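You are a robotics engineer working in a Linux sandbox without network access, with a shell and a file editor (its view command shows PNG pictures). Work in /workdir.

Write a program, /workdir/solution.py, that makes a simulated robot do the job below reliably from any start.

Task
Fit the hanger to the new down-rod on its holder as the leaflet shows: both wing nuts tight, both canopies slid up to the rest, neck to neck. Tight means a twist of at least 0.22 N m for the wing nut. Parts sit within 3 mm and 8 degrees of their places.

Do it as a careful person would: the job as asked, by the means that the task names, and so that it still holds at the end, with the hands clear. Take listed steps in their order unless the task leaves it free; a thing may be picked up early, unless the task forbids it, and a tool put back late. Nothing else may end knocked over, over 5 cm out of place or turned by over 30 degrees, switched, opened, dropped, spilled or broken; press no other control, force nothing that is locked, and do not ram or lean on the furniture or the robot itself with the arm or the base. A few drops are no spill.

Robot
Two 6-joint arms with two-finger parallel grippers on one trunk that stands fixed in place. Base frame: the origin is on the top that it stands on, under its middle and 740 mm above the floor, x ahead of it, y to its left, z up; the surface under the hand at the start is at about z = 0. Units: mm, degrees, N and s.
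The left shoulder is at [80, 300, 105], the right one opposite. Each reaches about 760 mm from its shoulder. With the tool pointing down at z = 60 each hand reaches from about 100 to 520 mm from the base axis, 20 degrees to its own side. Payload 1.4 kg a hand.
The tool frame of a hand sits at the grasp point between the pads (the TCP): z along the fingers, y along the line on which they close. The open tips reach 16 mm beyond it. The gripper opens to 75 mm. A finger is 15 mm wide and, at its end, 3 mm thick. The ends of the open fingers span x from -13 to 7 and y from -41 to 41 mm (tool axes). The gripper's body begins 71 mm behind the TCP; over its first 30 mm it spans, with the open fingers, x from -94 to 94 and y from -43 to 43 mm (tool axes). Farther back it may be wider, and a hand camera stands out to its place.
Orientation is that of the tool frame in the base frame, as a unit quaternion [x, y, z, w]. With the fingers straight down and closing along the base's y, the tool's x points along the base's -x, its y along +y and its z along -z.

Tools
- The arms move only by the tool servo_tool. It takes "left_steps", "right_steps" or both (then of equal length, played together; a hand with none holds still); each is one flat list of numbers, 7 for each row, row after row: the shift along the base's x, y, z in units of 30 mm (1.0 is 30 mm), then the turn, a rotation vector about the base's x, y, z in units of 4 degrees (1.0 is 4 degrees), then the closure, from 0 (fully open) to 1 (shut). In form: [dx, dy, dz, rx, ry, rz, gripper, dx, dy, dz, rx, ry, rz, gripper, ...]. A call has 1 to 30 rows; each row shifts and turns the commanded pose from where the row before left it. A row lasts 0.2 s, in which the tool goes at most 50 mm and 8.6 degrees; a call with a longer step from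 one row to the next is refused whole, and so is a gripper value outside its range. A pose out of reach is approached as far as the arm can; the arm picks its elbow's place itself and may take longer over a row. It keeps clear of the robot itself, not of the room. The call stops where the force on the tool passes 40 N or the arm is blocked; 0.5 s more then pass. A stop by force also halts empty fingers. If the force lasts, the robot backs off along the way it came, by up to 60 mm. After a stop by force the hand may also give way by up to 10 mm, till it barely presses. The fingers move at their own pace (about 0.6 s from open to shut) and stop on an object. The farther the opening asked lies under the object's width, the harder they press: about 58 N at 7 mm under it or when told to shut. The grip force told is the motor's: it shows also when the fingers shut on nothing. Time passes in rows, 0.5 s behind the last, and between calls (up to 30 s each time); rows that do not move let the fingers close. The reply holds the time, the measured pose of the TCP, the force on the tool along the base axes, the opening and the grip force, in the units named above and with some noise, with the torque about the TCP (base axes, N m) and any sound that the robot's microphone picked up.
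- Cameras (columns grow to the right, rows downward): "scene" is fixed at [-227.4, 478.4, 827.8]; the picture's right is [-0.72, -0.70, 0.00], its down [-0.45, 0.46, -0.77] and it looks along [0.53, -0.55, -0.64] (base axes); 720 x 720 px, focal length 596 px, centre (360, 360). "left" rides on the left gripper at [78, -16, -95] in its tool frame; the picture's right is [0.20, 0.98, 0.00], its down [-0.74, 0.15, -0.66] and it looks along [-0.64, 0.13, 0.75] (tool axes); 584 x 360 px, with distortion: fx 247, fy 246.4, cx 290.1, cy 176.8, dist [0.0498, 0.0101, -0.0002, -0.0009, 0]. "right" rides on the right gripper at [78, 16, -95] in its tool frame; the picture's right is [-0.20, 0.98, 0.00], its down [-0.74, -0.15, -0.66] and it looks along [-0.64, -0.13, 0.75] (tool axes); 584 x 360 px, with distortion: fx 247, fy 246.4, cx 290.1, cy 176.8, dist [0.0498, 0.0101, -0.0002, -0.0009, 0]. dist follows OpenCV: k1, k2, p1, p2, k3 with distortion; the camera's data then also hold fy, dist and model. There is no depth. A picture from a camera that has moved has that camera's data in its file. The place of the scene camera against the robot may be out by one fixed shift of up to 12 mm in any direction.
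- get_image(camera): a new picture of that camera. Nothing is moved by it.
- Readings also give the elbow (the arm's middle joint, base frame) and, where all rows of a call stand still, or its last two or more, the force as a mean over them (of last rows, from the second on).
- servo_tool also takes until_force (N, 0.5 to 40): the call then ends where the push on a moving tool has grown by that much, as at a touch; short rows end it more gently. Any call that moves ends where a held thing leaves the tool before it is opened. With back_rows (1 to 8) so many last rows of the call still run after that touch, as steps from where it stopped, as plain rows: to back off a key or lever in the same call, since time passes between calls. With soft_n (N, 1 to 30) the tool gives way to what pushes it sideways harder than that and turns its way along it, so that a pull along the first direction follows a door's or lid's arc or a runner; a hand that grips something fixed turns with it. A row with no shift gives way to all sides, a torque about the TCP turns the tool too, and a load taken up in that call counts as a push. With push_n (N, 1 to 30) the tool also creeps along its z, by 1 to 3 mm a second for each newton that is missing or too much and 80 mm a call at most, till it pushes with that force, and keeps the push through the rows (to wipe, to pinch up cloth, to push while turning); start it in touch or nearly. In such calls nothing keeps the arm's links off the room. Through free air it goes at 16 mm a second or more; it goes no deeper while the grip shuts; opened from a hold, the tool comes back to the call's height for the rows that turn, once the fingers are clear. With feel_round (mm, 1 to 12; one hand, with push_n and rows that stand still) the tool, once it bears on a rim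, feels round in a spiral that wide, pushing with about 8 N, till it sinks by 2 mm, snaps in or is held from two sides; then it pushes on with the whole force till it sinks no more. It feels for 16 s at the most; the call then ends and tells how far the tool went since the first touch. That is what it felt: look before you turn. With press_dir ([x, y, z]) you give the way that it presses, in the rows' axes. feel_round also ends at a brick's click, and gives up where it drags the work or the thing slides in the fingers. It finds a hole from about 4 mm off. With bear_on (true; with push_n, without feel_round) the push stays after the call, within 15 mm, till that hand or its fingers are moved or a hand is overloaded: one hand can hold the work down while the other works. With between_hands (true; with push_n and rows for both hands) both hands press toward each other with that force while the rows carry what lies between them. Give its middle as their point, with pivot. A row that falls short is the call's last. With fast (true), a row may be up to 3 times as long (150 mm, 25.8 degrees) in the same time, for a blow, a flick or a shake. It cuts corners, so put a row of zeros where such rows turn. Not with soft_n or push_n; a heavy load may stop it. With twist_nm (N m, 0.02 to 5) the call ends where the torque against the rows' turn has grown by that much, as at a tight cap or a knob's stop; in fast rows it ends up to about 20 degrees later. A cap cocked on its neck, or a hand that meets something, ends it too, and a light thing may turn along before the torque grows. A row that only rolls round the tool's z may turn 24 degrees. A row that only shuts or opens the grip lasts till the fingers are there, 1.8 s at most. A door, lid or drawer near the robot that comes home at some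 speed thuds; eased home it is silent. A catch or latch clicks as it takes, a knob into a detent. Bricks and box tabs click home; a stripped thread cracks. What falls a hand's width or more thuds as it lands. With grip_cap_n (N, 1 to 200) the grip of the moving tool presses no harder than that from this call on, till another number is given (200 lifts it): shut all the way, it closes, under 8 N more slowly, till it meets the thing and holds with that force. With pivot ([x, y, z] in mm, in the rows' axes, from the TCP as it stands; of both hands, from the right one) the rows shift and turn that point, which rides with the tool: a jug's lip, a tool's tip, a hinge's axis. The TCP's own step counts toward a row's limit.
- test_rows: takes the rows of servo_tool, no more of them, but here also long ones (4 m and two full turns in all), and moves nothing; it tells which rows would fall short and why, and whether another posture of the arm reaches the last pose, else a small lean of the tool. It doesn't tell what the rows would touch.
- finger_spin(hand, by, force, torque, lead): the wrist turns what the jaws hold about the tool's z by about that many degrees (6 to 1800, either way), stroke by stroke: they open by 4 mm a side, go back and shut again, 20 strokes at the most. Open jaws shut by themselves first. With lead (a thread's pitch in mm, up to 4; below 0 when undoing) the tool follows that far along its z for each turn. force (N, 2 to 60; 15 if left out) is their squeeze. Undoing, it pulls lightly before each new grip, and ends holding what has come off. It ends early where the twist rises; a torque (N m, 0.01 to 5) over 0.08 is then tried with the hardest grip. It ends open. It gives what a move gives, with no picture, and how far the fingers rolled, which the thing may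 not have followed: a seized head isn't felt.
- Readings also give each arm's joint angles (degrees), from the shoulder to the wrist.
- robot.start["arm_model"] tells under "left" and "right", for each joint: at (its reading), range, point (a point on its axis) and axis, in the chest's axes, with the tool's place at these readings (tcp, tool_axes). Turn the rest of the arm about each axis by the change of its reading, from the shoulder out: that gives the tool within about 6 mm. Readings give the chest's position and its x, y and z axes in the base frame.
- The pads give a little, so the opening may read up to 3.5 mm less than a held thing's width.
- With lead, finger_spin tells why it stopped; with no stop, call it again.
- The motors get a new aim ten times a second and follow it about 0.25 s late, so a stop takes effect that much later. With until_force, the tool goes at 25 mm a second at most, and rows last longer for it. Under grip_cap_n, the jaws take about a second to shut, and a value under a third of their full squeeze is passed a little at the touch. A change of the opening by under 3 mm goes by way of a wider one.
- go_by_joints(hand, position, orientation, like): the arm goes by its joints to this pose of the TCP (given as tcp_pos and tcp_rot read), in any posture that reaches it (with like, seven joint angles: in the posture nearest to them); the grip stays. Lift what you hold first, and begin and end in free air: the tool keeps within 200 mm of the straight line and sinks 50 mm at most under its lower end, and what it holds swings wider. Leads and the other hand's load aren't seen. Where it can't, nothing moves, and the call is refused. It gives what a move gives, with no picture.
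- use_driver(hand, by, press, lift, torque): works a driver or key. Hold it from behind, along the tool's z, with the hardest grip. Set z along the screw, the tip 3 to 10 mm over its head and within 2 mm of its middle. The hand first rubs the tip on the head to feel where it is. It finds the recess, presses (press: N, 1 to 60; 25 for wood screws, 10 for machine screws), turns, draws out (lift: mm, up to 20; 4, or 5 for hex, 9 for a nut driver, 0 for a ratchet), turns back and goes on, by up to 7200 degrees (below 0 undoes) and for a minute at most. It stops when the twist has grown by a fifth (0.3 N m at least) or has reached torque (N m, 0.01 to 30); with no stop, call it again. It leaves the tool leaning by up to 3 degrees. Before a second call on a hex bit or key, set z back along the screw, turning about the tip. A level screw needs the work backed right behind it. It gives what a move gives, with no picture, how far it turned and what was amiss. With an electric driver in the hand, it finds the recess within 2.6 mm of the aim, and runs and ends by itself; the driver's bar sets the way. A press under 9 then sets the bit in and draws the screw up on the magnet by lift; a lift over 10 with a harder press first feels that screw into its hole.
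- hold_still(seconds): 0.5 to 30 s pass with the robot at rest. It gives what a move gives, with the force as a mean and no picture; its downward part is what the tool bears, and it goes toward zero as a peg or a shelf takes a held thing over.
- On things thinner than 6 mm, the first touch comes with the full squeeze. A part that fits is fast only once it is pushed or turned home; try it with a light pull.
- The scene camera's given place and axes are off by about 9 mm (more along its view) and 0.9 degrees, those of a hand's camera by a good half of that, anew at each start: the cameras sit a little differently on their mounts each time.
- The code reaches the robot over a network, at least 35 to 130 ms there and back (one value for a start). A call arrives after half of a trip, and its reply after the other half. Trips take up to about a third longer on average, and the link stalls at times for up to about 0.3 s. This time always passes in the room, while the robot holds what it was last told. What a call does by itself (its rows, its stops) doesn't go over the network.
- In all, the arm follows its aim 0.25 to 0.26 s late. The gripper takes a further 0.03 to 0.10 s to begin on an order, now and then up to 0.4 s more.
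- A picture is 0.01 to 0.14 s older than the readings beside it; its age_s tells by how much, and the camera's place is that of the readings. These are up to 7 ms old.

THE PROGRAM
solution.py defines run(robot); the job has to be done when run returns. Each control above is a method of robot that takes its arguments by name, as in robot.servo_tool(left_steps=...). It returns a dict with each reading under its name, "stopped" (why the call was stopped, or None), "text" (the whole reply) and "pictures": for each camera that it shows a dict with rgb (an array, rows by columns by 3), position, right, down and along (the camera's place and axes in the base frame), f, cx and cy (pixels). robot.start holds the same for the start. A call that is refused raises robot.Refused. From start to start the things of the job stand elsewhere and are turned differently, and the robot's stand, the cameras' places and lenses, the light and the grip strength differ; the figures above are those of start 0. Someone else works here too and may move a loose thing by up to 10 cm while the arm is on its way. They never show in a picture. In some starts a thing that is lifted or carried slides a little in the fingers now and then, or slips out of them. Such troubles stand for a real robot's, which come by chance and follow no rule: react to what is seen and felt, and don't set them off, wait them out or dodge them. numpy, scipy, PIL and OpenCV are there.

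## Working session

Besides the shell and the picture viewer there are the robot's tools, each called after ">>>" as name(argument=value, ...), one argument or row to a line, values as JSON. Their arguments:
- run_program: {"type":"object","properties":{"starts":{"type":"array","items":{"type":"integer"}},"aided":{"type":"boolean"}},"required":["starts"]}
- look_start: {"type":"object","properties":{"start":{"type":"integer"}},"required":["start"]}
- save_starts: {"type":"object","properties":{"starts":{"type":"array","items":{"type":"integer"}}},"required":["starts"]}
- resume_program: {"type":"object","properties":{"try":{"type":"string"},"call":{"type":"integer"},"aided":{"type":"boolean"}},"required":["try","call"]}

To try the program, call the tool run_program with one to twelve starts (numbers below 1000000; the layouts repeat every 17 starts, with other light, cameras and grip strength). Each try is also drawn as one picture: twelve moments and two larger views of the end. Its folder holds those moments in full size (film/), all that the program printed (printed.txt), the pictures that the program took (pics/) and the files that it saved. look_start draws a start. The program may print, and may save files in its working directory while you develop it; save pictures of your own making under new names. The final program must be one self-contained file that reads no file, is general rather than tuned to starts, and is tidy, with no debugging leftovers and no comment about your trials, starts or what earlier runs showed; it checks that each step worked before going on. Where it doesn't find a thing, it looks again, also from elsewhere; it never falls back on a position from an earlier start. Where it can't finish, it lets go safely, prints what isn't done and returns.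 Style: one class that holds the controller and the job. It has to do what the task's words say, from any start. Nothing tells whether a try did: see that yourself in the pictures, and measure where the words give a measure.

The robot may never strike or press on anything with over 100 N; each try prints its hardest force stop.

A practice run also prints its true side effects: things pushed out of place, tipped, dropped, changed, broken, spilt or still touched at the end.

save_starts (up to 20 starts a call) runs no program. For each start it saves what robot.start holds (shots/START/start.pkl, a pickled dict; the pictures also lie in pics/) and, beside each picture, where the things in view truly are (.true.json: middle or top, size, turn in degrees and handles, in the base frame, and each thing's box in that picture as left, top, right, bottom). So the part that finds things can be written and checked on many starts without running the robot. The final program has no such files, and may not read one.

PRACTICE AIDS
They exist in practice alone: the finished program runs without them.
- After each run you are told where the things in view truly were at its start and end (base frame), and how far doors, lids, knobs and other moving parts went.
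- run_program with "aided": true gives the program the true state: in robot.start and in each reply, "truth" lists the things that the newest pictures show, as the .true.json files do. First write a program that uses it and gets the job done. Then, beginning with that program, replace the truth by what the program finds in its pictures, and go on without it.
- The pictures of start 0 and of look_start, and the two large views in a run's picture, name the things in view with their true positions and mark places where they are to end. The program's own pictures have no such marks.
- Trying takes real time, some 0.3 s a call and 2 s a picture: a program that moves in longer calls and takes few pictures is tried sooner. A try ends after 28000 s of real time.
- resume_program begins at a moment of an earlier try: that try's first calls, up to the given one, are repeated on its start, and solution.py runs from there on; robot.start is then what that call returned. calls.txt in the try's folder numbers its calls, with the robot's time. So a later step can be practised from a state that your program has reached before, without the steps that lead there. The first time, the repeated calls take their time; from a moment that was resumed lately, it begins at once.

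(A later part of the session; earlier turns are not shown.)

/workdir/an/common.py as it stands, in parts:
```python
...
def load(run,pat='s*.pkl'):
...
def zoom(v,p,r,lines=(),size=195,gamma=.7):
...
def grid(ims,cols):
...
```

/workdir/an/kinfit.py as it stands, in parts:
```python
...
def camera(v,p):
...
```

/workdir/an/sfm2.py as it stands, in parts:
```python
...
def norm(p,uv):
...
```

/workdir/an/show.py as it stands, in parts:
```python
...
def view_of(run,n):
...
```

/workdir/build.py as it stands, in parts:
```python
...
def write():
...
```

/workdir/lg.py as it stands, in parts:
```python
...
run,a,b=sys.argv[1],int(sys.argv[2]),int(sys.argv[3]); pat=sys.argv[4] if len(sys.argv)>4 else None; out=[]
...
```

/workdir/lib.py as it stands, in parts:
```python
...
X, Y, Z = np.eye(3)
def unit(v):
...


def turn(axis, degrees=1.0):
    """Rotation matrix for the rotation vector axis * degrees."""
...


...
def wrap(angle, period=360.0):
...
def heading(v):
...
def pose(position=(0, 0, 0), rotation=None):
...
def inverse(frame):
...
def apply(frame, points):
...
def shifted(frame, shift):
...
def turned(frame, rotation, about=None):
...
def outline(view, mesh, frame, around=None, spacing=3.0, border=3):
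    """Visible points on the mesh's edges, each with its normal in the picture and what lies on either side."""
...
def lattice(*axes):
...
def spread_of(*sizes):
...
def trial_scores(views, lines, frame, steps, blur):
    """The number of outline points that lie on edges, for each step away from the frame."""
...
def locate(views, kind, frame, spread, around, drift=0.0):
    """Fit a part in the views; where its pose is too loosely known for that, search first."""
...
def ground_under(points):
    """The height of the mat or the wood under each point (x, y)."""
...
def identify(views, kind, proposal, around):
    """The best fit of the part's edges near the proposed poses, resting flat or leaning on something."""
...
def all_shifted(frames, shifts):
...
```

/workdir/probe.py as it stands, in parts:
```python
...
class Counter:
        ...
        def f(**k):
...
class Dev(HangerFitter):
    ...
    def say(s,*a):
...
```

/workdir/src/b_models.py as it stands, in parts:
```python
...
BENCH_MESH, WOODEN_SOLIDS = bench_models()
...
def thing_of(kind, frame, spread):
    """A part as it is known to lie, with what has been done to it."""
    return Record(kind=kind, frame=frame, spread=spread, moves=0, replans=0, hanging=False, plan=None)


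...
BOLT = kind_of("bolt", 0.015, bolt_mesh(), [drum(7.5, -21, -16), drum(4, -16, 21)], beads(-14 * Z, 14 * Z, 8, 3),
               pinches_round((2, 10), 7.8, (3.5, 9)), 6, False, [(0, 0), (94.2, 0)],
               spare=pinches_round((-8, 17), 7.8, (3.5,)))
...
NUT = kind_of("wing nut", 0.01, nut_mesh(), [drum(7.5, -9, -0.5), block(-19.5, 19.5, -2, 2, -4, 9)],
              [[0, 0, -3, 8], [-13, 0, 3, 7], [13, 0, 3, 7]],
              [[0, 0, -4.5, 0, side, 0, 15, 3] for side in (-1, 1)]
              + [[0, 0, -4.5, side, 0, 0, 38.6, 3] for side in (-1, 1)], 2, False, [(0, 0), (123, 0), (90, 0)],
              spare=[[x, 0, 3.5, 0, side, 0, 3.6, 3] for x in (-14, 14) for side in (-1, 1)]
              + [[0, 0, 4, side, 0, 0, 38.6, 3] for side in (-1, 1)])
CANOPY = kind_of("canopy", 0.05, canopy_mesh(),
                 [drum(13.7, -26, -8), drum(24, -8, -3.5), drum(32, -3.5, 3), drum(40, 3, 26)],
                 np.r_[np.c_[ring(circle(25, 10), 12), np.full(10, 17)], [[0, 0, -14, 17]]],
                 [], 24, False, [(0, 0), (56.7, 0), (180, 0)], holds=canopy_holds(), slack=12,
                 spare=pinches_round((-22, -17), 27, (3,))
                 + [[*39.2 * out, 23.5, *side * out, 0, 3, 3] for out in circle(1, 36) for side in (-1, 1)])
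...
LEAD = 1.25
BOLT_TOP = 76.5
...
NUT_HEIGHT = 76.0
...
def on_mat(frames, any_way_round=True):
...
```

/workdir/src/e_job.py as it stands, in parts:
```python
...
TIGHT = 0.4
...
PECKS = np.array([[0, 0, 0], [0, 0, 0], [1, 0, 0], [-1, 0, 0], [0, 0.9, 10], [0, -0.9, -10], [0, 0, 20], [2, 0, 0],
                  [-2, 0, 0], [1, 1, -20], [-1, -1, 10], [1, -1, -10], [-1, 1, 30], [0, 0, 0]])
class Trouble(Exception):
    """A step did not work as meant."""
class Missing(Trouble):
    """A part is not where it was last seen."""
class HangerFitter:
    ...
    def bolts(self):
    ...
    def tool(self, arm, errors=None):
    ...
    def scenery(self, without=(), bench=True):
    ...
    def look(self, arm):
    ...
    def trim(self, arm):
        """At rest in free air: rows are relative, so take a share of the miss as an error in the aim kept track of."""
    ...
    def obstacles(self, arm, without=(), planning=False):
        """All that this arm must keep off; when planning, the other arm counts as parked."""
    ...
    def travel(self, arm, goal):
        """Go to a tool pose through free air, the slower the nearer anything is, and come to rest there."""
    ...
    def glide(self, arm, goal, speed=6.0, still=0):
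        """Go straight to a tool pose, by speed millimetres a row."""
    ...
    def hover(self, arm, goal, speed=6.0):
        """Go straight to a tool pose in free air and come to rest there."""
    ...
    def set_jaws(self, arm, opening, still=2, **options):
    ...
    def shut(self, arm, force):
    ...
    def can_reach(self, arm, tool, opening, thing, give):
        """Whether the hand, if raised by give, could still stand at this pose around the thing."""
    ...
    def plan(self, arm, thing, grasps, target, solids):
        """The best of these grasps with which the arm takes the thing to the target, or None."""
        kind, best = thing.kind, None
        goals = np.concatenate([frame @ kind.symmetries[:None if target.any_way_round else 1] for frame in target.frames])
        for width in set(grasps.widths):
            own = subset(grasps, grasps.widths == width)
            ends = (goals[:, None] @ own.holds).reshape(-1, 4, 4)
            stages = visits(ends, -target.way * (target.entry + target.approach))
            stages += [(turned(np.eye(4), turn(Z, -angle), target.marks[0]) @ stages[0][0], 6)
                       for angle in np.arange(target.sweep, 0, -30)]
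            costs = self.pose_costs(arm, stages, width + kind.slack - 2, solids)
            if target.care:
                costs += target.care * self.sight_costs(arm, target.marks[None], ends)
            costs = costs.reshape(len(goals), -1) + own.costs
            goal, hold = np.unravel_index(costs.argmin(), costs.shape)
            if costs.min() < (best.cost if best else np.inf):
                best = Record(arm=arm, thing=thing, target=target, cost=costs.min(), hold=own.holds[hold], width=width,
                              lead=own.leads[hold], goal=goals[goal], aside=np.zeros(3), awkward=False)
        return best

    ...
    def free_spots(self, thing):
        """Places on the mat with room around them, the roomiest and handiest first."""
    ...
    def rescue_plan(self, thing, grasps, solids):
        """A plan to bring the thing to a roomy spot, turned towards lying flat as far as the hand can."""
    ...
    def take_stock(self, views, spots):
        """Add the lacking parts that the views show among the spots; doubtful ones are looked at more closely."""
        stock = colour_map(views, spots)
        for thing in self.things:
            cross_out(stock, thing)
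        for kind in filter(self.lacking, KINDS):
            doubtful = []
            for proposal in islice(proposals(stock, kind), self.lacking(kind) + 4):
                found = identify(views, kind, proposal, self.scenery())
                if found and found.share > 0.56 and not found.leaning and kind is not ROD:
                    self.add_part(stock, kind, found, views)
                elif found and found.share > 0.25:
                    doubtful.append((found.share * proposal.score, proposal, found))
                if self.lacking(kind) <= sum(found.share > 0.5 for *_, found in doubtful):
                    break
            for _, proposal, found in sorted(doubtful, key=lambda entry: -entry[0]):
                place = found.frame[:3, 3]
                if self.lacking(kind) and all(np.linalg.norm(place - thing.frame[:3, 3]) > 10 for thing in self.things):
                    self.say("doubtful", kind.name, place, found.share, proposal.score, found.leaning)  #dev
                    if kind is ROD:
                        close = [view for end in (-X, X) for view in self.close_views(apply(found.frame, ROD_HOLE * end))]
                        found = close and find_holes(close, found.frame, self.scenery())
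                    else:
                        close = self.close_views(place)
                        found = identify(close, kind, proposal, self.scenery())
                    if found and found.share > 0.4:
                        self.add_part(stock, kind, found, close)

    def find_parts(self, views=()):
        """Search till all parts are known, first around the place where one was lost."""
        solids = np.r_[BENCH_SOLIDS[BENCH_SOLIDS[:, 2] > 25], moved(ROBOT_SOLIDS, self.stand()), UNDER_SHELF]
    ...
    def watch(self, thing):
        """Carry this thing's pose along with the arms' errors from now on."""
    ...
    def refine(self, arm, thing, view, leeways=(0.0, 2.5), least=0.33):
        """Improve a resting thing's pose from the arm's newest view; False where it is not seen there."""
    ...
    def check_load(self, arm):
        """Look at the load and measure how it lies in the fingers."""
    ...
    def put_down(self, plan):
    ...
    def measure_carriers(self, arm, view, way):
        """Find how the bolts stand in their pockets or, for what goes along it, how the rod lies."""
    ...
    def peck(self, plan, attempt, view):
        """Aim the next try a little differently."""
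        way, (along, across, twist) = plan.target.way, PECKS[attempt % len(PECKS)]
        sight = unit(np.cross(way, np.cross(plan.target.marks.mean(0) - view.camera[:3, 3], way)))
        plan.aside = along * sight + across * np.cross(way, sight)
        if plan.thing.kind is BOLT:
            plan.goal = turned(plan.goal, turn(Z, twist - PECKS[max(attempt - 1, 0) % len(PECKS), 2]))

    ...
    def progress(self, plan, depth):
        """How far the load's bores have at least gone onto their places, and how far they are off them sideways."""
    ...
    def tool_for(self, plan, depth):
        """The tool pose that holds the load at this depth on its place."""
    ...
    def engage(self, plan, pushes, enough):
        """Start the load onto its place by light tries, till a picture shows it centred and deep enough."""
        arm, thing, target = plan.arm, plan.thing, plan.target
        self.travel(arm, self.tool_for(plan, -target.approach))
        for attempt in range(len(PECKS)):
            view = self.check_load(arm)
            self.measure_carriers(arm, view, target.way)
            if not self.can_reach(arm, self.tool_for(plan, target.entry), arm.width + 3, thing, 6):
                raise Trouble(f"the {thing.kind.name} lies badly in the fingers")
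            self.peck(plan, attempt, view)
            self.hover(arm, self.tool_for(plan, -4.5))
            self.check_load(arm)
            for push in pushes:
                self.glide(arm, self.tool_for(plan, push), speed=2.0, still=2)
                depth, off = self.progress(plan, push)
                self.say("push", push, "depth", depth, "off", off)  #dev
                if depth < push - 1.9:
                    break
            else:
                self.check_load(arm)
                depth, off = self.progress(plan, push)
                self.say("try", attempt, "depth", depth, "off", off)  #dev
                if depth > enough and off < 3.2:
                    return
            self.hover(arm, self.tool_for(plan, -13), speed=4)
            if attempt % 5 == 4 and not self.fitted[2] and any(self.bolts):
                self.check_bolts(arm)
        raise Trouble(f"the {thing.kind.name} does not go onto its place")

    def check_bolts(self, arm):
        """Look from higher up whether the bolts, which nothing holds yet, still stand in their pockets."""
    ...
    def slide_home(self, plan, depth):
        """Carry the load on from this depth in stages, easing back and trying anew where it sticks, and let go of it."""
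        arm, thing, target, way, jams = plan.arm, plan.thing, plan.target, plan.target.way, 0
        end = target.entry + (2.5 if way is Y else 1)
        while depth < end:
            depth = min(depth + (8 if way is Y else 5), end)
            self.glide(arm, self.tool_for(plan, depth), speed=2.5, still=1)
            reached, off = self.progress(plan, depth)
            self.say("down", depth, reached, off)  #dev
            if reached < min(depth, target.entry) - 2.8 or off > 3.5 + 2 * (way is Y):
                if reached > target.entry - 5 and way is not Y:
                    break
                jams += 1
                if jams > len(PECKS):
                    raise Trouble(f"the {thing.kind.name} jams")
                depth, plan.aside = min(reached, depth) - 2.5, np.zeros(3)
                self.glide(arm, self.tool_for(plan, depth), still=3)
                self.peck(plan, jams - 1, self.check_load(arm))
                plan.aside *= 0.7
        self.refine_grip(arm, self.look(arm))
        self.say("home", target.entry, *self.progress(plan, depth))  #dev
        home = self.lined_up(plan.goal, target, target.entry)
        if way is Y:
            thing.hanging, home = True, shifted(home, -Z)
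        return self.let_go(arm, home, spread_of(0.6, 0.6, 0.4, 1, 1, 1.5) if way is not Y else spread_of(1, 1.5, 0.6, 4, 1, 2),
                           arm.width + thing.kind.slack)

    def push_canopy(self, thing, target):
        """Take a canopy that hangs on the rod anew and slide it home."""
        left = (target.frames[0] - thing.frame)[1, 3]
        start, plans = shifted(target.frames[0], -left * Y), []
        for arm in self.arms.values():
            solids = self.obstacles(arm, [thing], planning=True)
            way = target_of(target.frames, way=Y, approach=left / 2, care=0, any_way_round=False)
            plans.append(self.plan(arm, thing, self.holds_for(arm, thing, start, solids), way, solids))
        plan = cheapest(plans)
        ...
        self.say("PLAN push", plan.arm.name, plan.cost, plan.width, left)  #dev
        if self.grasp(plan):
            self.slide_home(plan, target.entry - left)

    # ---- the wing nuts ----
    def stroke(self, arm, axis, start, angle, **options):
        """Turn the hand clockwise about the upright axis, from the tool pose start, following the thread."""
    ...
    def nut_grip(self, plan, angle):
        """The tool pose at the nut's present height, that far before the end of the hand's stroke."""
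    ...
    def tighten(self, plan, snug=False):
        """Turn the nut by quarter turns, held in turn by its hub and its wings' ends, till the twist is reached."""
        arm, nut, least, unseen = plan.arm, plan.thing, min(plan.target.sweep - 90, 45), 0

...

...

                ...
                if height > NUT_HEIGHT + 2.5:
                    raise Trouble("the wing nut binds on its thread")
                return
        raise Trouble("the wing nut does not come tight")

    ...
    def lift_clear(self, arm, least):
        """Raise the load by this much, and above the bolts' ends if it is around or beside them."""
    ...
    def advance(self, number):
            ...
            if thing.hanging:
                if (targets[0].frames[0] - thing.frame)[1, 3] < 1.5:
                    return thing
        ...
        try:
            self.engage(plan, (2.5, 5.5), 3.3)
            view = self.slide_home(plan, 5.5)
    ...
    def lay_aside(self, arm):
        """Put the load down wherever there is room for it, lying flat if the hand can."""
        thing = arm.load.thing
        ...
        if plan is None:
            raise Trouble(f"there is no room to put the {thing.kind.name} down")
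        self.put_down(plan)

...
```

```bash
cd /workdir && grep -E ' (nut|PLAN|TROUBLE) ' runs/021_start344/log.txt | awk '$1>="#400"' | sed -n '/wing nut/,$p' | awk '{printf "%s %s %s %s %s %s %s %s %s %s| ", $1,$4,$5,$6,$7,$8,$9,$10,$11,$12}' | tr -s ' ' | cut -c1-3200; echo; grep twist runs/021_start344/log.txt | awk 'NR%6==1{printf "%s:%s,%s,%s ", $1,$5,$6,$7}'
```

```text
#501 PLAN wing nut left 1.48 9.2 False 38.6 [0.| #503 refine wing nut True 0.85 111 [ 0.68 -0.25| #505 refine wing nut True 0.72 133 [-0.25 0. 0.26| #521 refine wing nut True 0.6 93 [-0.07 1.24 0.19| #521 nut 0 0 [ -0.01 -63.91 82.58] 90.04 | #526 refine wing nut True 0.62 137 [-0.27 0.38 -0.04| #526 nut 1 0 [ -0.2 -63.64 82.24] 91.23 | #531 refine wing nut True 0.57 118 [-0.07 0.65 0.18| #531 nut 2 0 [ -0.27 -63.23 82.06] 88.06 | #537 refine wing nut True 0.65 138 [-0.21 -0.09 -0.14| #537 nut 3 0 [ -0.43 -63.29 81.66] 93.24 | #542 refine wing nut True 0.56 107 [ 0.04 0.28| #542 nut 4 0 [ -0.45 -63.11 81.42] 91.24 | #547 refine wing nut True 0.64 136 [-0.11 0.06 0.04| #547 nut 5 0 [ -0.53 -63.06 81.14] 90.27 | #552 refine wing nut True 0.62 114 [ 0.03 -0.09| #552 nut 6 0 [ -0.51 -63.12 80.87] 89.0 | #558 refine wing nut True 0.63 132 [-0.13 -0.01 -0.05| #558 nut 7 0 [ -0.61 -63.13 80.53] 92.53 | #563 refine wing nut True 0.56 110 [-0. 0.18 0.1| #563 nut 8 0 [ -0.63 -63.02 80.28] 90.76 | #568 refine wing nut True 0.63 145 [-0.08 -0.11 -0.05| #568 nut 9 0 [ -0.69 -63.1 79.93] 88.64 | #574 refine wing nut True 0.58 99 [ 0.11 0.13| #574 nut 10 0 [ -0.67 -63.03 79.72] 92.4 | #579 refine wing nut True 0.61 131 [-0.21 -0.13 0.04| #579 nut 11 0 [ -0.74 -63.09 79.37] 92.39 | #584 refine wing nut True 0.54 113 [ 0.12 0.05| #584 nut 12 0 [ -0.68 -63.07 79.16] 90.52 | #589 refine wing nut True 0.64 148 [-0.32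 -0.01 -0.02| #589 nut 13 0 [ -0.79 -63.08 78.75] 89.18 | #595 refine wing nut True 0.55 106 [-0.02 -0.1 0.02| #595 nut 14 0 [ -0.8 -63.14 78.45] 90.83 | #600 refine wing nut True 0.58 134 [-0.12 -0.04 0.03| #600 nut 15 0 [ -0.84 -63.13 78.13] 89.98 | #605 refine wing nut True 0.55 120 [-0.11 -0.09 0.03| #605 nut 16 0 [ -0.87 -63.17 77.81] 87.22 | #611 refine wing nut True 0.62 133 [-0.11 0.03 0.1| #611 nut 17 0 [ -0.9 -63.14 77.56] 93.59 | #616 refine wing nut True 0.55 104 [ 0.16 0.05| #616 nut 18 0 [ -0.86 -63.12 77.32] 91.1 | #621 refine wing nut True 0.59 135 [-0.22 0.05 0.05| #621 nut 19 0 [ -0.93 -63.11 76.99] 91.01 | #626 refine wing nut True 0.55 112 [ 0.17 -0.21| #626 nut 20 0 [ -0.87 -63.26 76.73] 89.09 | #631 refine wing nut True 0.57 137 [-0.21 0.12 0.03| #631 nut 21 0 [ -0.93 -63.17 76.4 ] 89.13| #637 refine wing nut True 0.55 110 [-0.15 0.18 -0.04| #637 nut 22 0 [ -0.98 -63.07 76.05] 90.72 | #685 refine wing nut True 0.65 105 [ 0. -0.04| #685 nut 23 0 [ -0.97 -63.1 75.87] 108.71 | #736 refine wing nut True 0.57 131 [-0.03 -0.14 0.06| #736 nut 24 0 [ -0.96 -63.18 75.86] 104.76 | #787 refine wing nut True 0.58 141 [-0.01 0.07 0.09| #787 nut 25 0 [ -0.97 -63.13 75.91] 100.95 | #838 refine wing nut True 0.56 146 [-0.03 -0.06 0.09| #838 nut 26 0 [ -0.97 -63.16 75.94] 96.13 | #889 refine wing nut True 0.52 144 [-0.22 -0.01 0.04| #889 nut 27 0 [ -1.05 -63.13 75.89] 91.99 | #940 refine wing nut True 0.55 137 [-0.06 -0.07 0.04| #940 nut 28 0 [ -1.06 -63.17 75.89] 89.39 | #991 refine wing nut True 0.59 135 [ 0.04 -0.45| #991 nut 29 0 [ -1.01 -63.43 76.06] 84.86 | 

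#640:37.24,0.21,14.1 #646:32.79,0.2,14.1 #652:28.32,0.21,14.1 #658:24.15,0.22,14.1 #664:20.15,0.21,14.1 #670:15.97,0.18,14.0 #676:10.76,0.17,13.7 #682:2.86,0.11,13.3 #694:105.35,0.09,37.6 #700:105.1,0.12,37.6 #706:104.85,0.1,37.6 #712:104.55,0.15,37.6 #718:104.38,0.11,37.6 #724:104.2,0.11,37.6 #730:104.2,0.15,37.6 #742:101.86,0.05,37.6 #748:101.79,-0.01,37.6 #754:101.79,-0.03,37.6 #760:101.79,-0.04,37.6 #766:101.79,-0.03,37.6 #772:101.79,-0.02,37.6 #778:101.79,0.01,37.6 #784:101.79,-0.01,37.6 #796:97.89,0.08,37.5 #802:97.92,0.06,37.5 #808:97.78,0.13,37.5 #814:97.58,0.1,37.5 #820:97.58,0.1,37.5 #826:97.58,0.06,37.5 #832:97.58,0.07,37.5 #844:93.66,0.03,37.4 #850:93.67,0.0,37.4 #856:93.42,0.08,37.4 #862:93.41,0.1,37.4 #868:93.29,0.08,37.4 #874:93.07,0.15,37.4 #880:92.94,0.16,37.4 #886:92.84,0.1,37.4 #898:89.3,-0.04,37.4 #904:89.19,-0.02,37.4 #910:89.15,-0.04,37.4 #916:89.17,-0.02,37.4 #922:89.17,-0.04,37.4 #928:89.17,-0.05,37.4 #934:89.17,-0.07,37.4 #946:87.16,0.22,37.4 #952:86.7,0.21,37.4 #958:86.3,0.16,37.4 #964:85.69,0.22,37.4 #970:85.37,0.2,37.4 #976:84.57,0.25,37.4 #982:84.26,0.24,37.4 #988:83.86,0.27,37.4 #998:85.77,0.37,37.1 #1147:78.72,0.22,14.1 #1153:76.14,0.17,14.2 #1159:74.04,0.17,14.2 #1165:71.78,0.22,14.2 #1171:69.65,0.23,14.2 #1177:67.86,0.2,14.2 #1183:66.2,0.22,14.2 #1189:64.67,0.17,14.2 #1200:60.33,0.3,14.0 #1206:53.35,0.23,13.9 #1212:42.79,0.13,13.1 #1218:35.2,0.37,13.1 #1233:85.5,0.54,37.2 
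```

```bash
cd /workdir && python setm.py <<'E'
    def peck(self, plan, attempt, view):
        """Aim the next try a little differently."""
        way, (along, across, twist) = plan.target.way, PECKS[attempt % len(PECKS)]
        sight = unit(np.cross(way, np.cross(plan.target.marks.mean(0) - view.camera[:3, 3], way)))
        plan.aside = along * sight + across * np.cross(way, sight)
        if plan.thing.kind is BOLT:
            before = plan.goal
            plan.goal = turned(before, turn(Z, twist - plan.twist))
            if self.can_seat(plan):
                plan.twist = twist
            else:
                plan.goal = before

    def can_seat(self, plan):
        return self.can_reach(plan.arm, self.tool_for(plan, plan.target.entry), plan.arm.width + 3, plan.thing, 6)

    def engage(self, plan, pushes, enough, centred, first=0):
        """Start the load onto its place by light tries, till a picture shows it deep enough and centred."""
        arm, thing, target = plan.arm, plan.thing, plan.target
        self.travel(arm, self.tool_for(plan, -target.approach))
        for attempt in range(first, first + len(PECKS)):
            view = self.check_load(arm)
            self.measure_carriers(arm, view, target.way)
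            if not self.can_seat(plan):
                raise Trouble(f"the {thing.kind.name} lies badly in the fingers")
            self.peck(plan, attempt, view)
            self.hover(arm, self.tool_for(plan, -4.5))
            self.check_load(arm)
            for push in pushes:
                self.glide(arm, self.tool_for(plan, push), speed=2.0, still=2)
                depth, off = self.progress(plan, push)
                self.say("push", push, "depth", depth, "off", off)  #dev
                if depth < push - 1.9:
                    break
            else:
                self.check_load(arm)
                depth, off = self.progress(plan, push)
                self.say("try", attempt, "depth", depth, "off", off)  #dev
                if depth > enough and off < centred:
                    return attempt
            self.hover(arm, shifted(self.tool(arm), -(13 + max(depth, 0)) * target.way), speed=4)
            if attempt % 5 == 4 and not self.fitted[2] and any(self.bolts):
                self.check_bolts(arm)
        raise Trouble(f"the {thing.kind.name} does not go onto its place")

    def start_nut(self, plan):
        """Set the nut on its bolt's end and give it a first turn under a light push; undo that if it sits askew."""
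        arm, nut, sweep, attempt = plan.arm, plan.thing, plan.target.sweep, -1
        for _ in range(4):
            attempt = self.engage(plan, (3,), 1.3, 1.8, attempt + 1)
            plan.axis = apply(self.bolts[plan.target.bolts[0]].frame, 21 * Z)
            start, plan.hold = self.tool_for(plan, 3), inverse(arm.load.grip)
            self.stroke(arm, plan.axis, start, sweep, still=2, twist_nm=0.3)
            self.check_load(arm)
            offset = apply(nut.frame, -8.7 * Z) - plan.axis
            self.say("started", offset)  #dev
            if offset[2] < -0.8 and np.linalg.norm(offset[:2]) < 2.4:
                plan.last_yaw, plan.frictions = heading(plan.goal[:3, 0]) - sweep, [0.1]
                arm.load, nut.plan = None, plan
                nut.frame = pose((*plan.axis[:2], min(nut.frame[2, 3], BOLT_TOP + 7.5)), turn(Z, heading(nut.frame[:3, 0])))
                return
            self.stroke(arm, plan.axis, self.tool(arm), -wrap(heading(plan.goal[:3, 0]) - heading(nut.frame[:3, 0])) - 2)
            self.hover(arm, shifted(self.tool(arm), 15 * Z), speed=4)
        raise Trouble("the wing nut does not take its thread")

    def tighten(self, plan, snug=False):
        """Turn the nut by quarter turns, held in turn by its hub and its wings' ends, till the twist is reached."""
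        arm, nut, least, unseen = plan.arm, plan.thing, min(plan.target.sweep - 90, 45), 0

        def room():
            return least + (heading(nut.frame[:3, 0]) - plan.last_yaw - least) % 90

        for count in range(70):
            self.set_jaws(arm, 50)
            now = self.stroke_left(plan)
            if self.stroke(arm, plan.axis, self.nut_grip(plan, now), now - room() - 2, still=2):
                self.trim(arm)
            nut.spread = spread_of(0.4, 0.4, 0.4, 1, 1, 8)
            self.watch(nut)
            unseen = 0 if self.refine(arm, nut, self.look(arm), leeways=(0.0, 1.0), least=0.4) else unseen + 1
            angle, height = room(), nut.frame[2, 3]
            self.say("nut", count, unseen, nut.frame[:3, 3], angle)  #dev
            if abs(angle - self.stroke_left(plan)) > 4:
                self.glide(arm, self.nut_grip(plan, angle))
            self.shut(arm, NUT.force)
            if arm.width < 10 and unseen:
                raise Missing(nut)
            start = shifted(self.nut_grip(plan, angle), -Z * (height > NUT_HEIGHT + 6.5) * min(1 + count / 5, 3))
            if not snug and self.stroke(arm, plan.axis, start, angle, twist_nm=0.22):
                plan.frictions.append(self.reply[arm.name + "_torque"][2])
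            twist = self.bear_down(plan)
            angle -= self.stroke_left(plan)
            nut.frame = shifted(turned(nut.frame, turn(Z, -angle)), -LEAD * angle / 360 * Z)
            snug = twist > 0.13
            if twist > TIGHT:
                self.set_jaws(arm, 50)
                self.watch(None)
                self.hover(arm, shifted(self.tool(arm), 35 * Z), speed=8)
                if height > NUT_HEIGHT + 2.5:
                    raise Trouble("the wing nut binds on its thread")
                return
        raise Trouble("the wing nut does not come tight")
#after nut_grip
    def stroke_left(self, plan):
        """How many degrees the hand may still turn the nut before it must take a new grip."""
        return wrap(heading((self.tool(plan.arm) @ inverse(plan.hold))[:3, 0]) - plan.last_yaw - 60) + 60

    def bear_down(self, plan):
        """Use up the stroke in small steps, or stop once two in a row find the nut tight; the twist of the last two."""
        arm, lead, twists = plan.arm, 3.5, [0.0, 0.0]
        while self.stroke_left(plan) > 4 and min(twists[-2:]) < TIGHT and len(twists) < 45:
            before = self.stroke_left(plan)
            self.stroke(arm, plan.axis, self.nut_grip(plan, before), lead, still=2)
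            twists.append(self.reply[arm.name + "_torque"][2] - np.median(plan.frictions))
            gained = before - self.stroke_left(plan)
            self.say("twist", self.stroke_left(plan), twists[-1], arm.width, lead)  #dev
            lead = np.clip(lead + np.clip(0.5 * (3.5 - gained), -2, 1.2) * (twists[-1] < TIGHT), 2, 12)
        return min(twists[-2:])

    def lay_aside(self, arm):
        """Put the load down wherever there is room for it, lying flat if the hand can."""
        thing = arm.load.thing
        self.lift_clear(arm, 5)
        grasp = Record(holds=inverse(arm.load.grip)[None], widths=np.array([arm.width]), leads=Z[None], costs=np.zeros(1))
        solids = self.obstacles(arm)
        frames = [pose(spot, turn(Z, yaw)) @ thing.kind.rests[thing.kind is CANOPY]
                  for spot in self.free_spots(thing)[:3] for yaw in range(0, 360, 30)]
        plans = (self.plan(arm, thing, grasp, on_mat(all_shifted(frames, lift * Z)), solids) for lift in (0, 3, 7))
        grasps = {arm.name: grasp, self.other(arm).name: Record(holds=[])}
        plan = next(filter(None, plans), None) or self.rescue_plan(thing, grasps, {arm.name: solids})
        if plan is None:
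            raise Trouble(f"there is no room to put the {thing.kind.name} down")
        self.put_down(plan)

#after identify
def any_way_up(views, kind, place, around):
    """The best fit of a part that has fallen or rolled, and may lie in any attitude near this place."""
    steps, tries = lattice(*[np.arange(-8, 8.1, 2)] * 2, (-2, 1, 4), *[[0]] * 3), []
    for rotation in Rotation.random(max(900 // len(kind.symmetries), 60), random_state=0).as_matrix():
        corners = kind.corners[::3] @ rotation.T + place * [1, 1, 0]
        frame = pose((*place[:2], (ground_under(corners) - corners[:, 2]).max()), rotation)
        lines = [outline(view, kind.mesh, frame, spacing=4) for view in views]
        scores = trial_scores(views, lines, frame, steps, 1.5) / np.sqrt(sum(len(line.points) for line in lines if line) + 1)
        tries.append((scores.max(), shifted(frame, steps[scores.argmax(), :3])))
    fits = [locate(views, kind, frame, spread_of(2, 2, 2, 12, 12, 12), around, 1)
            for _, frame in sorted(tries, key=lambda entry: -entry[0])[:10]]
    best = max(fits, key=lambda found: found.support * found.share)
    best = locate(views, kind, best.frame, spread_of(1, 1, 1, 4, 4, 4), around, 1)
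    best.leaning = True
    return best
E
python - <<'E'
p='/workdir/src/e_job.py'; s=open(p).read()
s=s.replace("goal=goals[goal], aside=np.zeros(3), awkward=False)","goal=goals[goal], aside=np.zeros(3), twist=0.0, awkward=False)")
s=s.replace("self.engage(plan, (2.5, 5.5), 3.3)","self.engage(plan, (2.5, 5.5), 3.3, 3.2)")
s=s.replace('''                        found = identify(close, kind, proposal, self.scenery())
''','''                        found = identify(close, kind, proposal, self.scenery())
                        if found and found.share < 0.68 * kind.contrast:
                            other = any_way_up(close, kind, place, self.scenery())
                            self.say("any way up", found.share, other.share, found.support, other.support)  #dev
                            found = other if other.share > max(found.share + 0.1, 0.55) else found
''')
s=s.replace('''                if (targets[0].frames[0] - thing.frame)[1, 3] < 1.5:''','''                if (targets[0].frames[0] - thing.frame)[1, 3] < 1.4 + 0.4 * thing.pushes:''')
s=s.replace('''        if self.grasp(plan):
            self.slide_home(plan, target.entry - left)''','''        if self.grasp(plan):
            thing.pushes += 1
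            self.slide_home(plan, target.entry - left)''')
open(p,'w').write(s)
p='/workdir/src/b_models.py'; s=open(p).read()
s=s.replace("moves=0, replans=0, hanging=False","moves=0, replans=0, pushes=0, hanging=False")
open(p,'w').write(s)
E
cat > an/t35.py <<'E'
from common import *
from probe import *
from show import view_of
ims=[]
for run,ns,kind in (('021_start348',(1080,1082),NUT),('021_start348',(1082,1102),NUT)):
    V=[view_of(run,n) for n in ns]; t=min((t for t in V[0].things if t.kind is kind),key=lambda t:np.linalg.norm(t.frame[:3,3]-V[0].tool[:3,3]))
    t0=time.time(); f=any_way_up(V,kind,t.frame[:3,3]+[2,-2,0],BENCH_MESH); print(f.share,f.support,f.frame[:3],time.time()-t0)
    ims+=[zoom(v,f.frame[:3,3],30,[outline(v,kind.mesh,f.frame,BENCH_MESH,spacing=2)],size=300) for v in V]
cv2.imwrite('/workdir/tmp/a.png',grid(ims,4))
E
cd an; python t35.py; cd ..; python lg.py 021_start341 1180 1310 'home|PLAN|refine can' | cut -c1-2500
```

```text
new can_seat
new stroke_left
new bear_down
new any_way_up
0.71533289878177 150.2199087441717 [[ 0.07 -1.    0.   -5.2 ]
 [-0.96 -0.07  0.27 88.98]
 [-0.27 -0.02 -0.96 13.43]] 9.60990285873413
0.4739032476323805 84.09413129236593 [[-0.09  1.    0.   -4.75]
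 [ 0.96  0.09  0.28 89.47]
 [ 0.28  0.03 -0.96 13.37]] 10.57838487625122
1181 refine canopy T 0.58 146 [0.01 -0.82 0.3 -0.03 0.17 -0.41] [-128.58 -607.2 26.41] | 1183 refine canopy T 0.4 166 [0.5 1.02 -0.06 -0.12 -0.15 0.99] [-128.34 -606.71 26.36] | 1226 home 76.8 77.86 1.42 | 1229 refine canopy T 0.52 142 [-0.1 -3.68 0.01 2.4 0.51 -0.13] [0.81 -301.08 51.61] | 1229 PLAN p right 1.72 27.0 2.48 | 1232 refine canopy T 0.64 222 [-0.77 -0.24 0.56 -0.08 0.17 0.06] [0.46 -301.14 51.88] | 1234 refine canopy T 0.68 273 [-0.72 0.01 -0.34 0.01 -0.06 -0.17] [0.33 -301.33 51.9 ] | 1239 home 76.8 74.16 1.08 | 1242 refine canopy T 0.63 215 [-0.16 -3.34 1.16 2.47 -0.23 0.14] [0.62 -301.46 52.18] | 1242 PLAN p right 1.7 27.0 2.86 | 1244 refine canopy T 0.62 203 [0.14 -0.21 0.03 0.04 0.03 0.03] [0.76 -301.54 52.22] | 1246 refine canopy T 0.66 289 [-0.46 1. -0.58 0.05 0.05 0.07] [0.78 -301.33 52.18] | 1251 home 76.8 75.32 1.35 | 1254 refine canopy T 0.59 199 [0.04 -2.29 1.18 2.4 0.45 0.16] [0.86 -300.45 52.18] | 1254 PLAN p right 1.71 27.0 1.85 | 1256 refine canopy T 0.63 209 [0.15 -0.13 0.09 0.07 -0.1 0. ] [0.94 -300.47 52.23] | 1258 refine canopy T 0.67 290 [-0.64 1.16 -0.51 0.05 -0.07 0.05] [0.91 -300.27 52.17] | 1263 home 76.8 75.38 1.58 | 1266 refine canopy T 0.61 191 [0.26 -1.96 1.27 2.33 -0.51 0.22] [1.08 -300.16 52.27] | 1266 PLAN p right 1.7 27.0 1.56 | 1268 refine canopy T 0.59 210 [0.01 -0.02 -0.09 0.19 0.11 -0. ] [1.1 -300.19 52.27] | 1270 refine canopy T 0.68 291 [-0.66 1.05 -0.39 0.03 0.01 0.03] [1.04 -299.97 52.26] | 1275 home 76.8 76.3 1.15 | 1278 refine canopy T 0.65 194 [0.41 -1.95 1.01 2.31 -0.16 0.05] [1.2 -300.27 52.2 ] | 1278 PLAN p right 1.72 27.0 1.67 | 1280 refine canopy T 0.63 205 [-0.02 -0.21 0.15 0.01 -0.11 -0.01] [1.19 -300.34 52.27] | 1282 refine canopy T 0.69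 289 [-0.61 1.38 -0.29 0.02 0.03 0.06] [1.13 -300.03 52.27] | 1287 home 76.8 76.28 2.02 | 1290 refine canopy T 0.63 188 [0.29 -1.79 1.06 2.27 -0.09 -0.31] [1.09 -300.12 52.24] | 1290 PLAN p right 1.7 27.0 1.52 | 1292 refine canopy T 0.62 203 [0.04 -0.41 -0.1 0.03 -0.01 0.01] [1.12 -300.29 52.24] | 1294 refine canopy T 0.67 288 [-0.58 1.25 -0.61 0.05 -0. 0.06] [1.08 -300. 52.14] | 1299 home 76.8 75.82 1.75 | 1302 refine canopy T 0.62 192 [0.45 -1.86 1.14 2.35 -0.05 -0.27] [1.25 -300.1 52.22]
```

View /workdir/tmp/a.png

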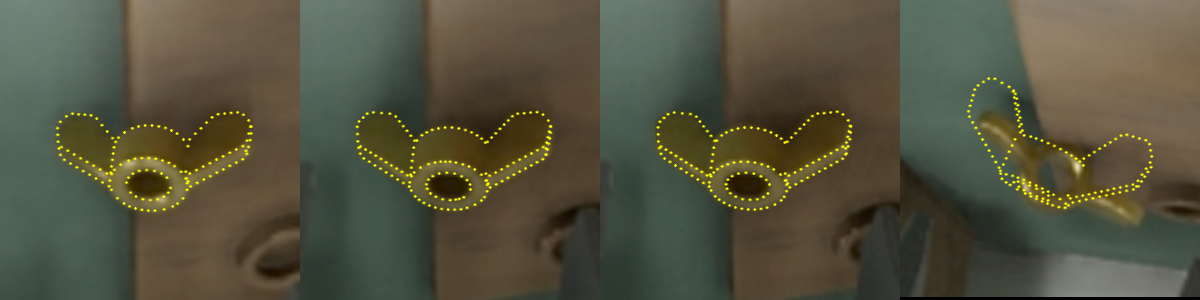

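View /workdir/runs/021_start344/film.png

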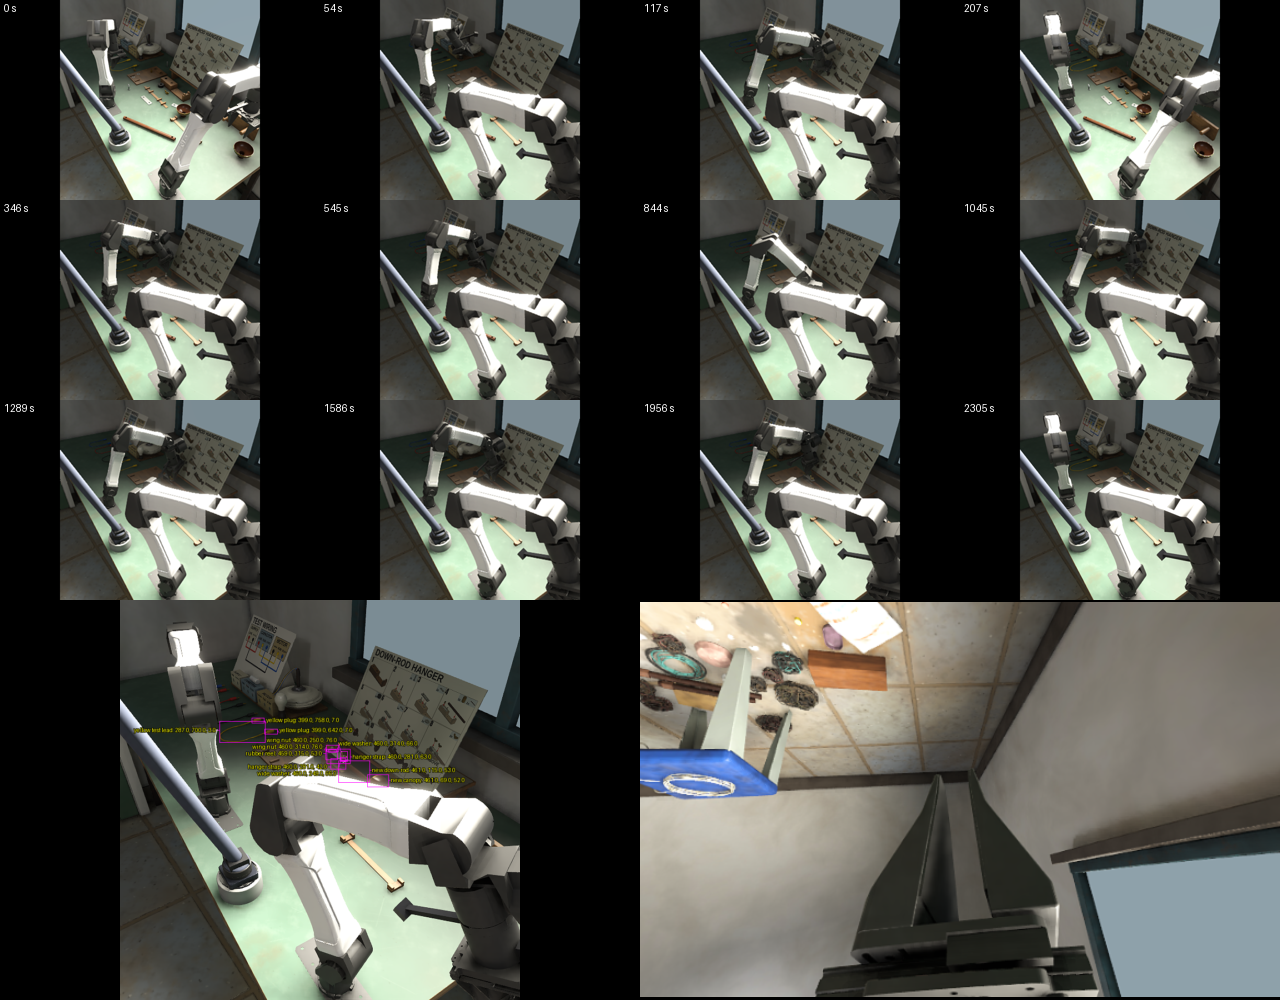

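```bash
cd /workdir; ls runs/021_start344/film; tail -c 2500 runs/021_start344/printed.txt; python - <<'E'
import json
for r,L in ((341,150),(344,150),(340,-150)):
    T=json.load(open(f'/workdir/runs/021_start{r}/truth.json'))
    print(r,[(t['centre'][0]-460,t['centre'][1]-L-164,t['centre'][2],t['yaw'],t['tilt']) for t in T if 'canopy' in t['name'] and abs(t['centre'][2]-52)<3 and abs(t['centre'][0]-460)<4 and t['centre'][1]-L-164>-305][-14:], [(t['centre'][1]-L-164) for t in T if 'rod' in t['name']][-2:])
E
```

```text
00_0s.png
01_54s.png
02_117s.png
03_207s.png
04_346s.png
05_545s.png
06_844s.png
07_1045s.png
08_1289s.png
09_1586s.png
10_1956s.png
11_2305s.png
fitted 13 troubles 3
341 [(1.0, -247.0, 52.0, -90.0, 161), (1.0, -246.0, 52.0, -90.0, 164), (2.0, -298.0, 53.0, 90.0, 63), (1.0, -299.0, 53.0, 89.0, 62), (2.0, -301.0, 52.0, 90.0, 93), (1.0, -301.0, 52.0, 90.0, 89), (1.0, -301.0, 54.0, 90.0, 90), (1.0, -300.0, 52.0, 91.0, 89), (1.0, -300.0, 54.0, 90.0, 89), (1.0, -299.0, 52.0, 90.0, 87), (1.0, -299.0, 54.0, 90.0, 89), (2.0, -299.0, 52.0, 90.0, 89), (2.0, -299.0, 54.0, 90.0, 88), (1.0, -246.0, 53.0, -90.0, 163)] [-199.0, -199.0]
344 [(1.0, -298.0, 53.0, 90.0, 134), (1.0, -290.0, 53.0, -89.0, 166), (1.0, -283.0, 53.0, -89.0, 166), (1.0, -276.0, 53.0, -89.0, 166), (1.0, -267.0, 53.0, -89.0, 166), (1.0, -261.0, 53.0, -89.0, 166), (1.0, -252.0, 53.0, -89.0, 166), (1.0, -247.0, 53.0, -89.0, 166), (1.0, -248.0, 52.0, -90.0, 168), (1.0, -304.0, 53.0, 90.0, 134), (1.0, -245.0, 52.0, -90.0, 168), (2.0, -298.0, 53.0, 90.0, 134), (1.0, -299.0, 52.0, 90.0, 103)] [-200.0, -199.0]
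340 [(2.0, -298.0, 53.0, 90.0, 125), (1.0, -291.0, 53.0, -90.0, 59), (1.0, -282.0, 53.0, -90.0, 59), (1.0, -275.0, 53.0, -90.0, 59), (2.0, -266.0, 53.0, -90.0, 59), (1.0, -259.0, 53.0, -90.0, 58), (2.0, -251.0, 53.0, -90.0, 59), (1.0, -247.0, 53.0, -90.0, 58), (1.0, -247.0, 52.0, -90.0, 56), (1.0, -245.0, 52.0, -90.0, 56), (1.0, -299.0, 52.0, 90.0, 124)] [-200.0, -199.0]
```

```bash
cd /workdir && python - <<'E'
p='/workdir/src/e_job.py'; s=open(p).read()
s=s.replace("end = target.entry + (2.5 if way is Y else 1)","end = target.entry + 1 + 0.7 * thing.pushes")
s=s.replace("< 1.4 + 0.4 * thing.pushes:","< 1.9 + 0.2 * thing.pushes:")
open(p,'w').write(s)
E
cat an/sv.py | head -60
```

```text
from show import *
import json,ast
from probe import *
RUNS={int(d.split('start')[1])%17:d.split('/')[-1] for d in sorted(glob.glob('/workdir/runs/01[67]_*'))}
def views_of(run):
    ns=ast.literal_eval([l for l in open(f'/workdir/runs/{run}/log.txt') if ' views ' in l][0].split('views ')[1])
    return [view_of(run,n) for n in ns]
def truth_run(run):
    k=int(run.split('start')[1]); T=json.load(open(f'/workdir/runs/{run}/truth.json'))+truth_of(k); out={}
    for t in T:
        if t['name'] in KIND: out[(t['name'],tuple(t['centre']))]=Record(kind=KIND[t['name']],at=np.array(t['centre'])-origin(k),yaw=t['yaw'],tilt=t['tilt'],raw=t)
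    return list(out.values())
if __name__=='__main__':
    ims=[]
    for k in map(int,sys.argv[1:]):
        V=views_of(RUNS[k]); ims+=[cv2.resize(V[i].rgb[...,::-1],None,fx=.66,fy=.66,interpolation=cv2.INTER_AREA) for i in (1,4,9,len(V)-5)]
    cv2.imwrite('/workdir/tmp/a.png',grid(ims,4))
    print({k:len(truth_run(r)) for k,r in RUNS.items()})
```

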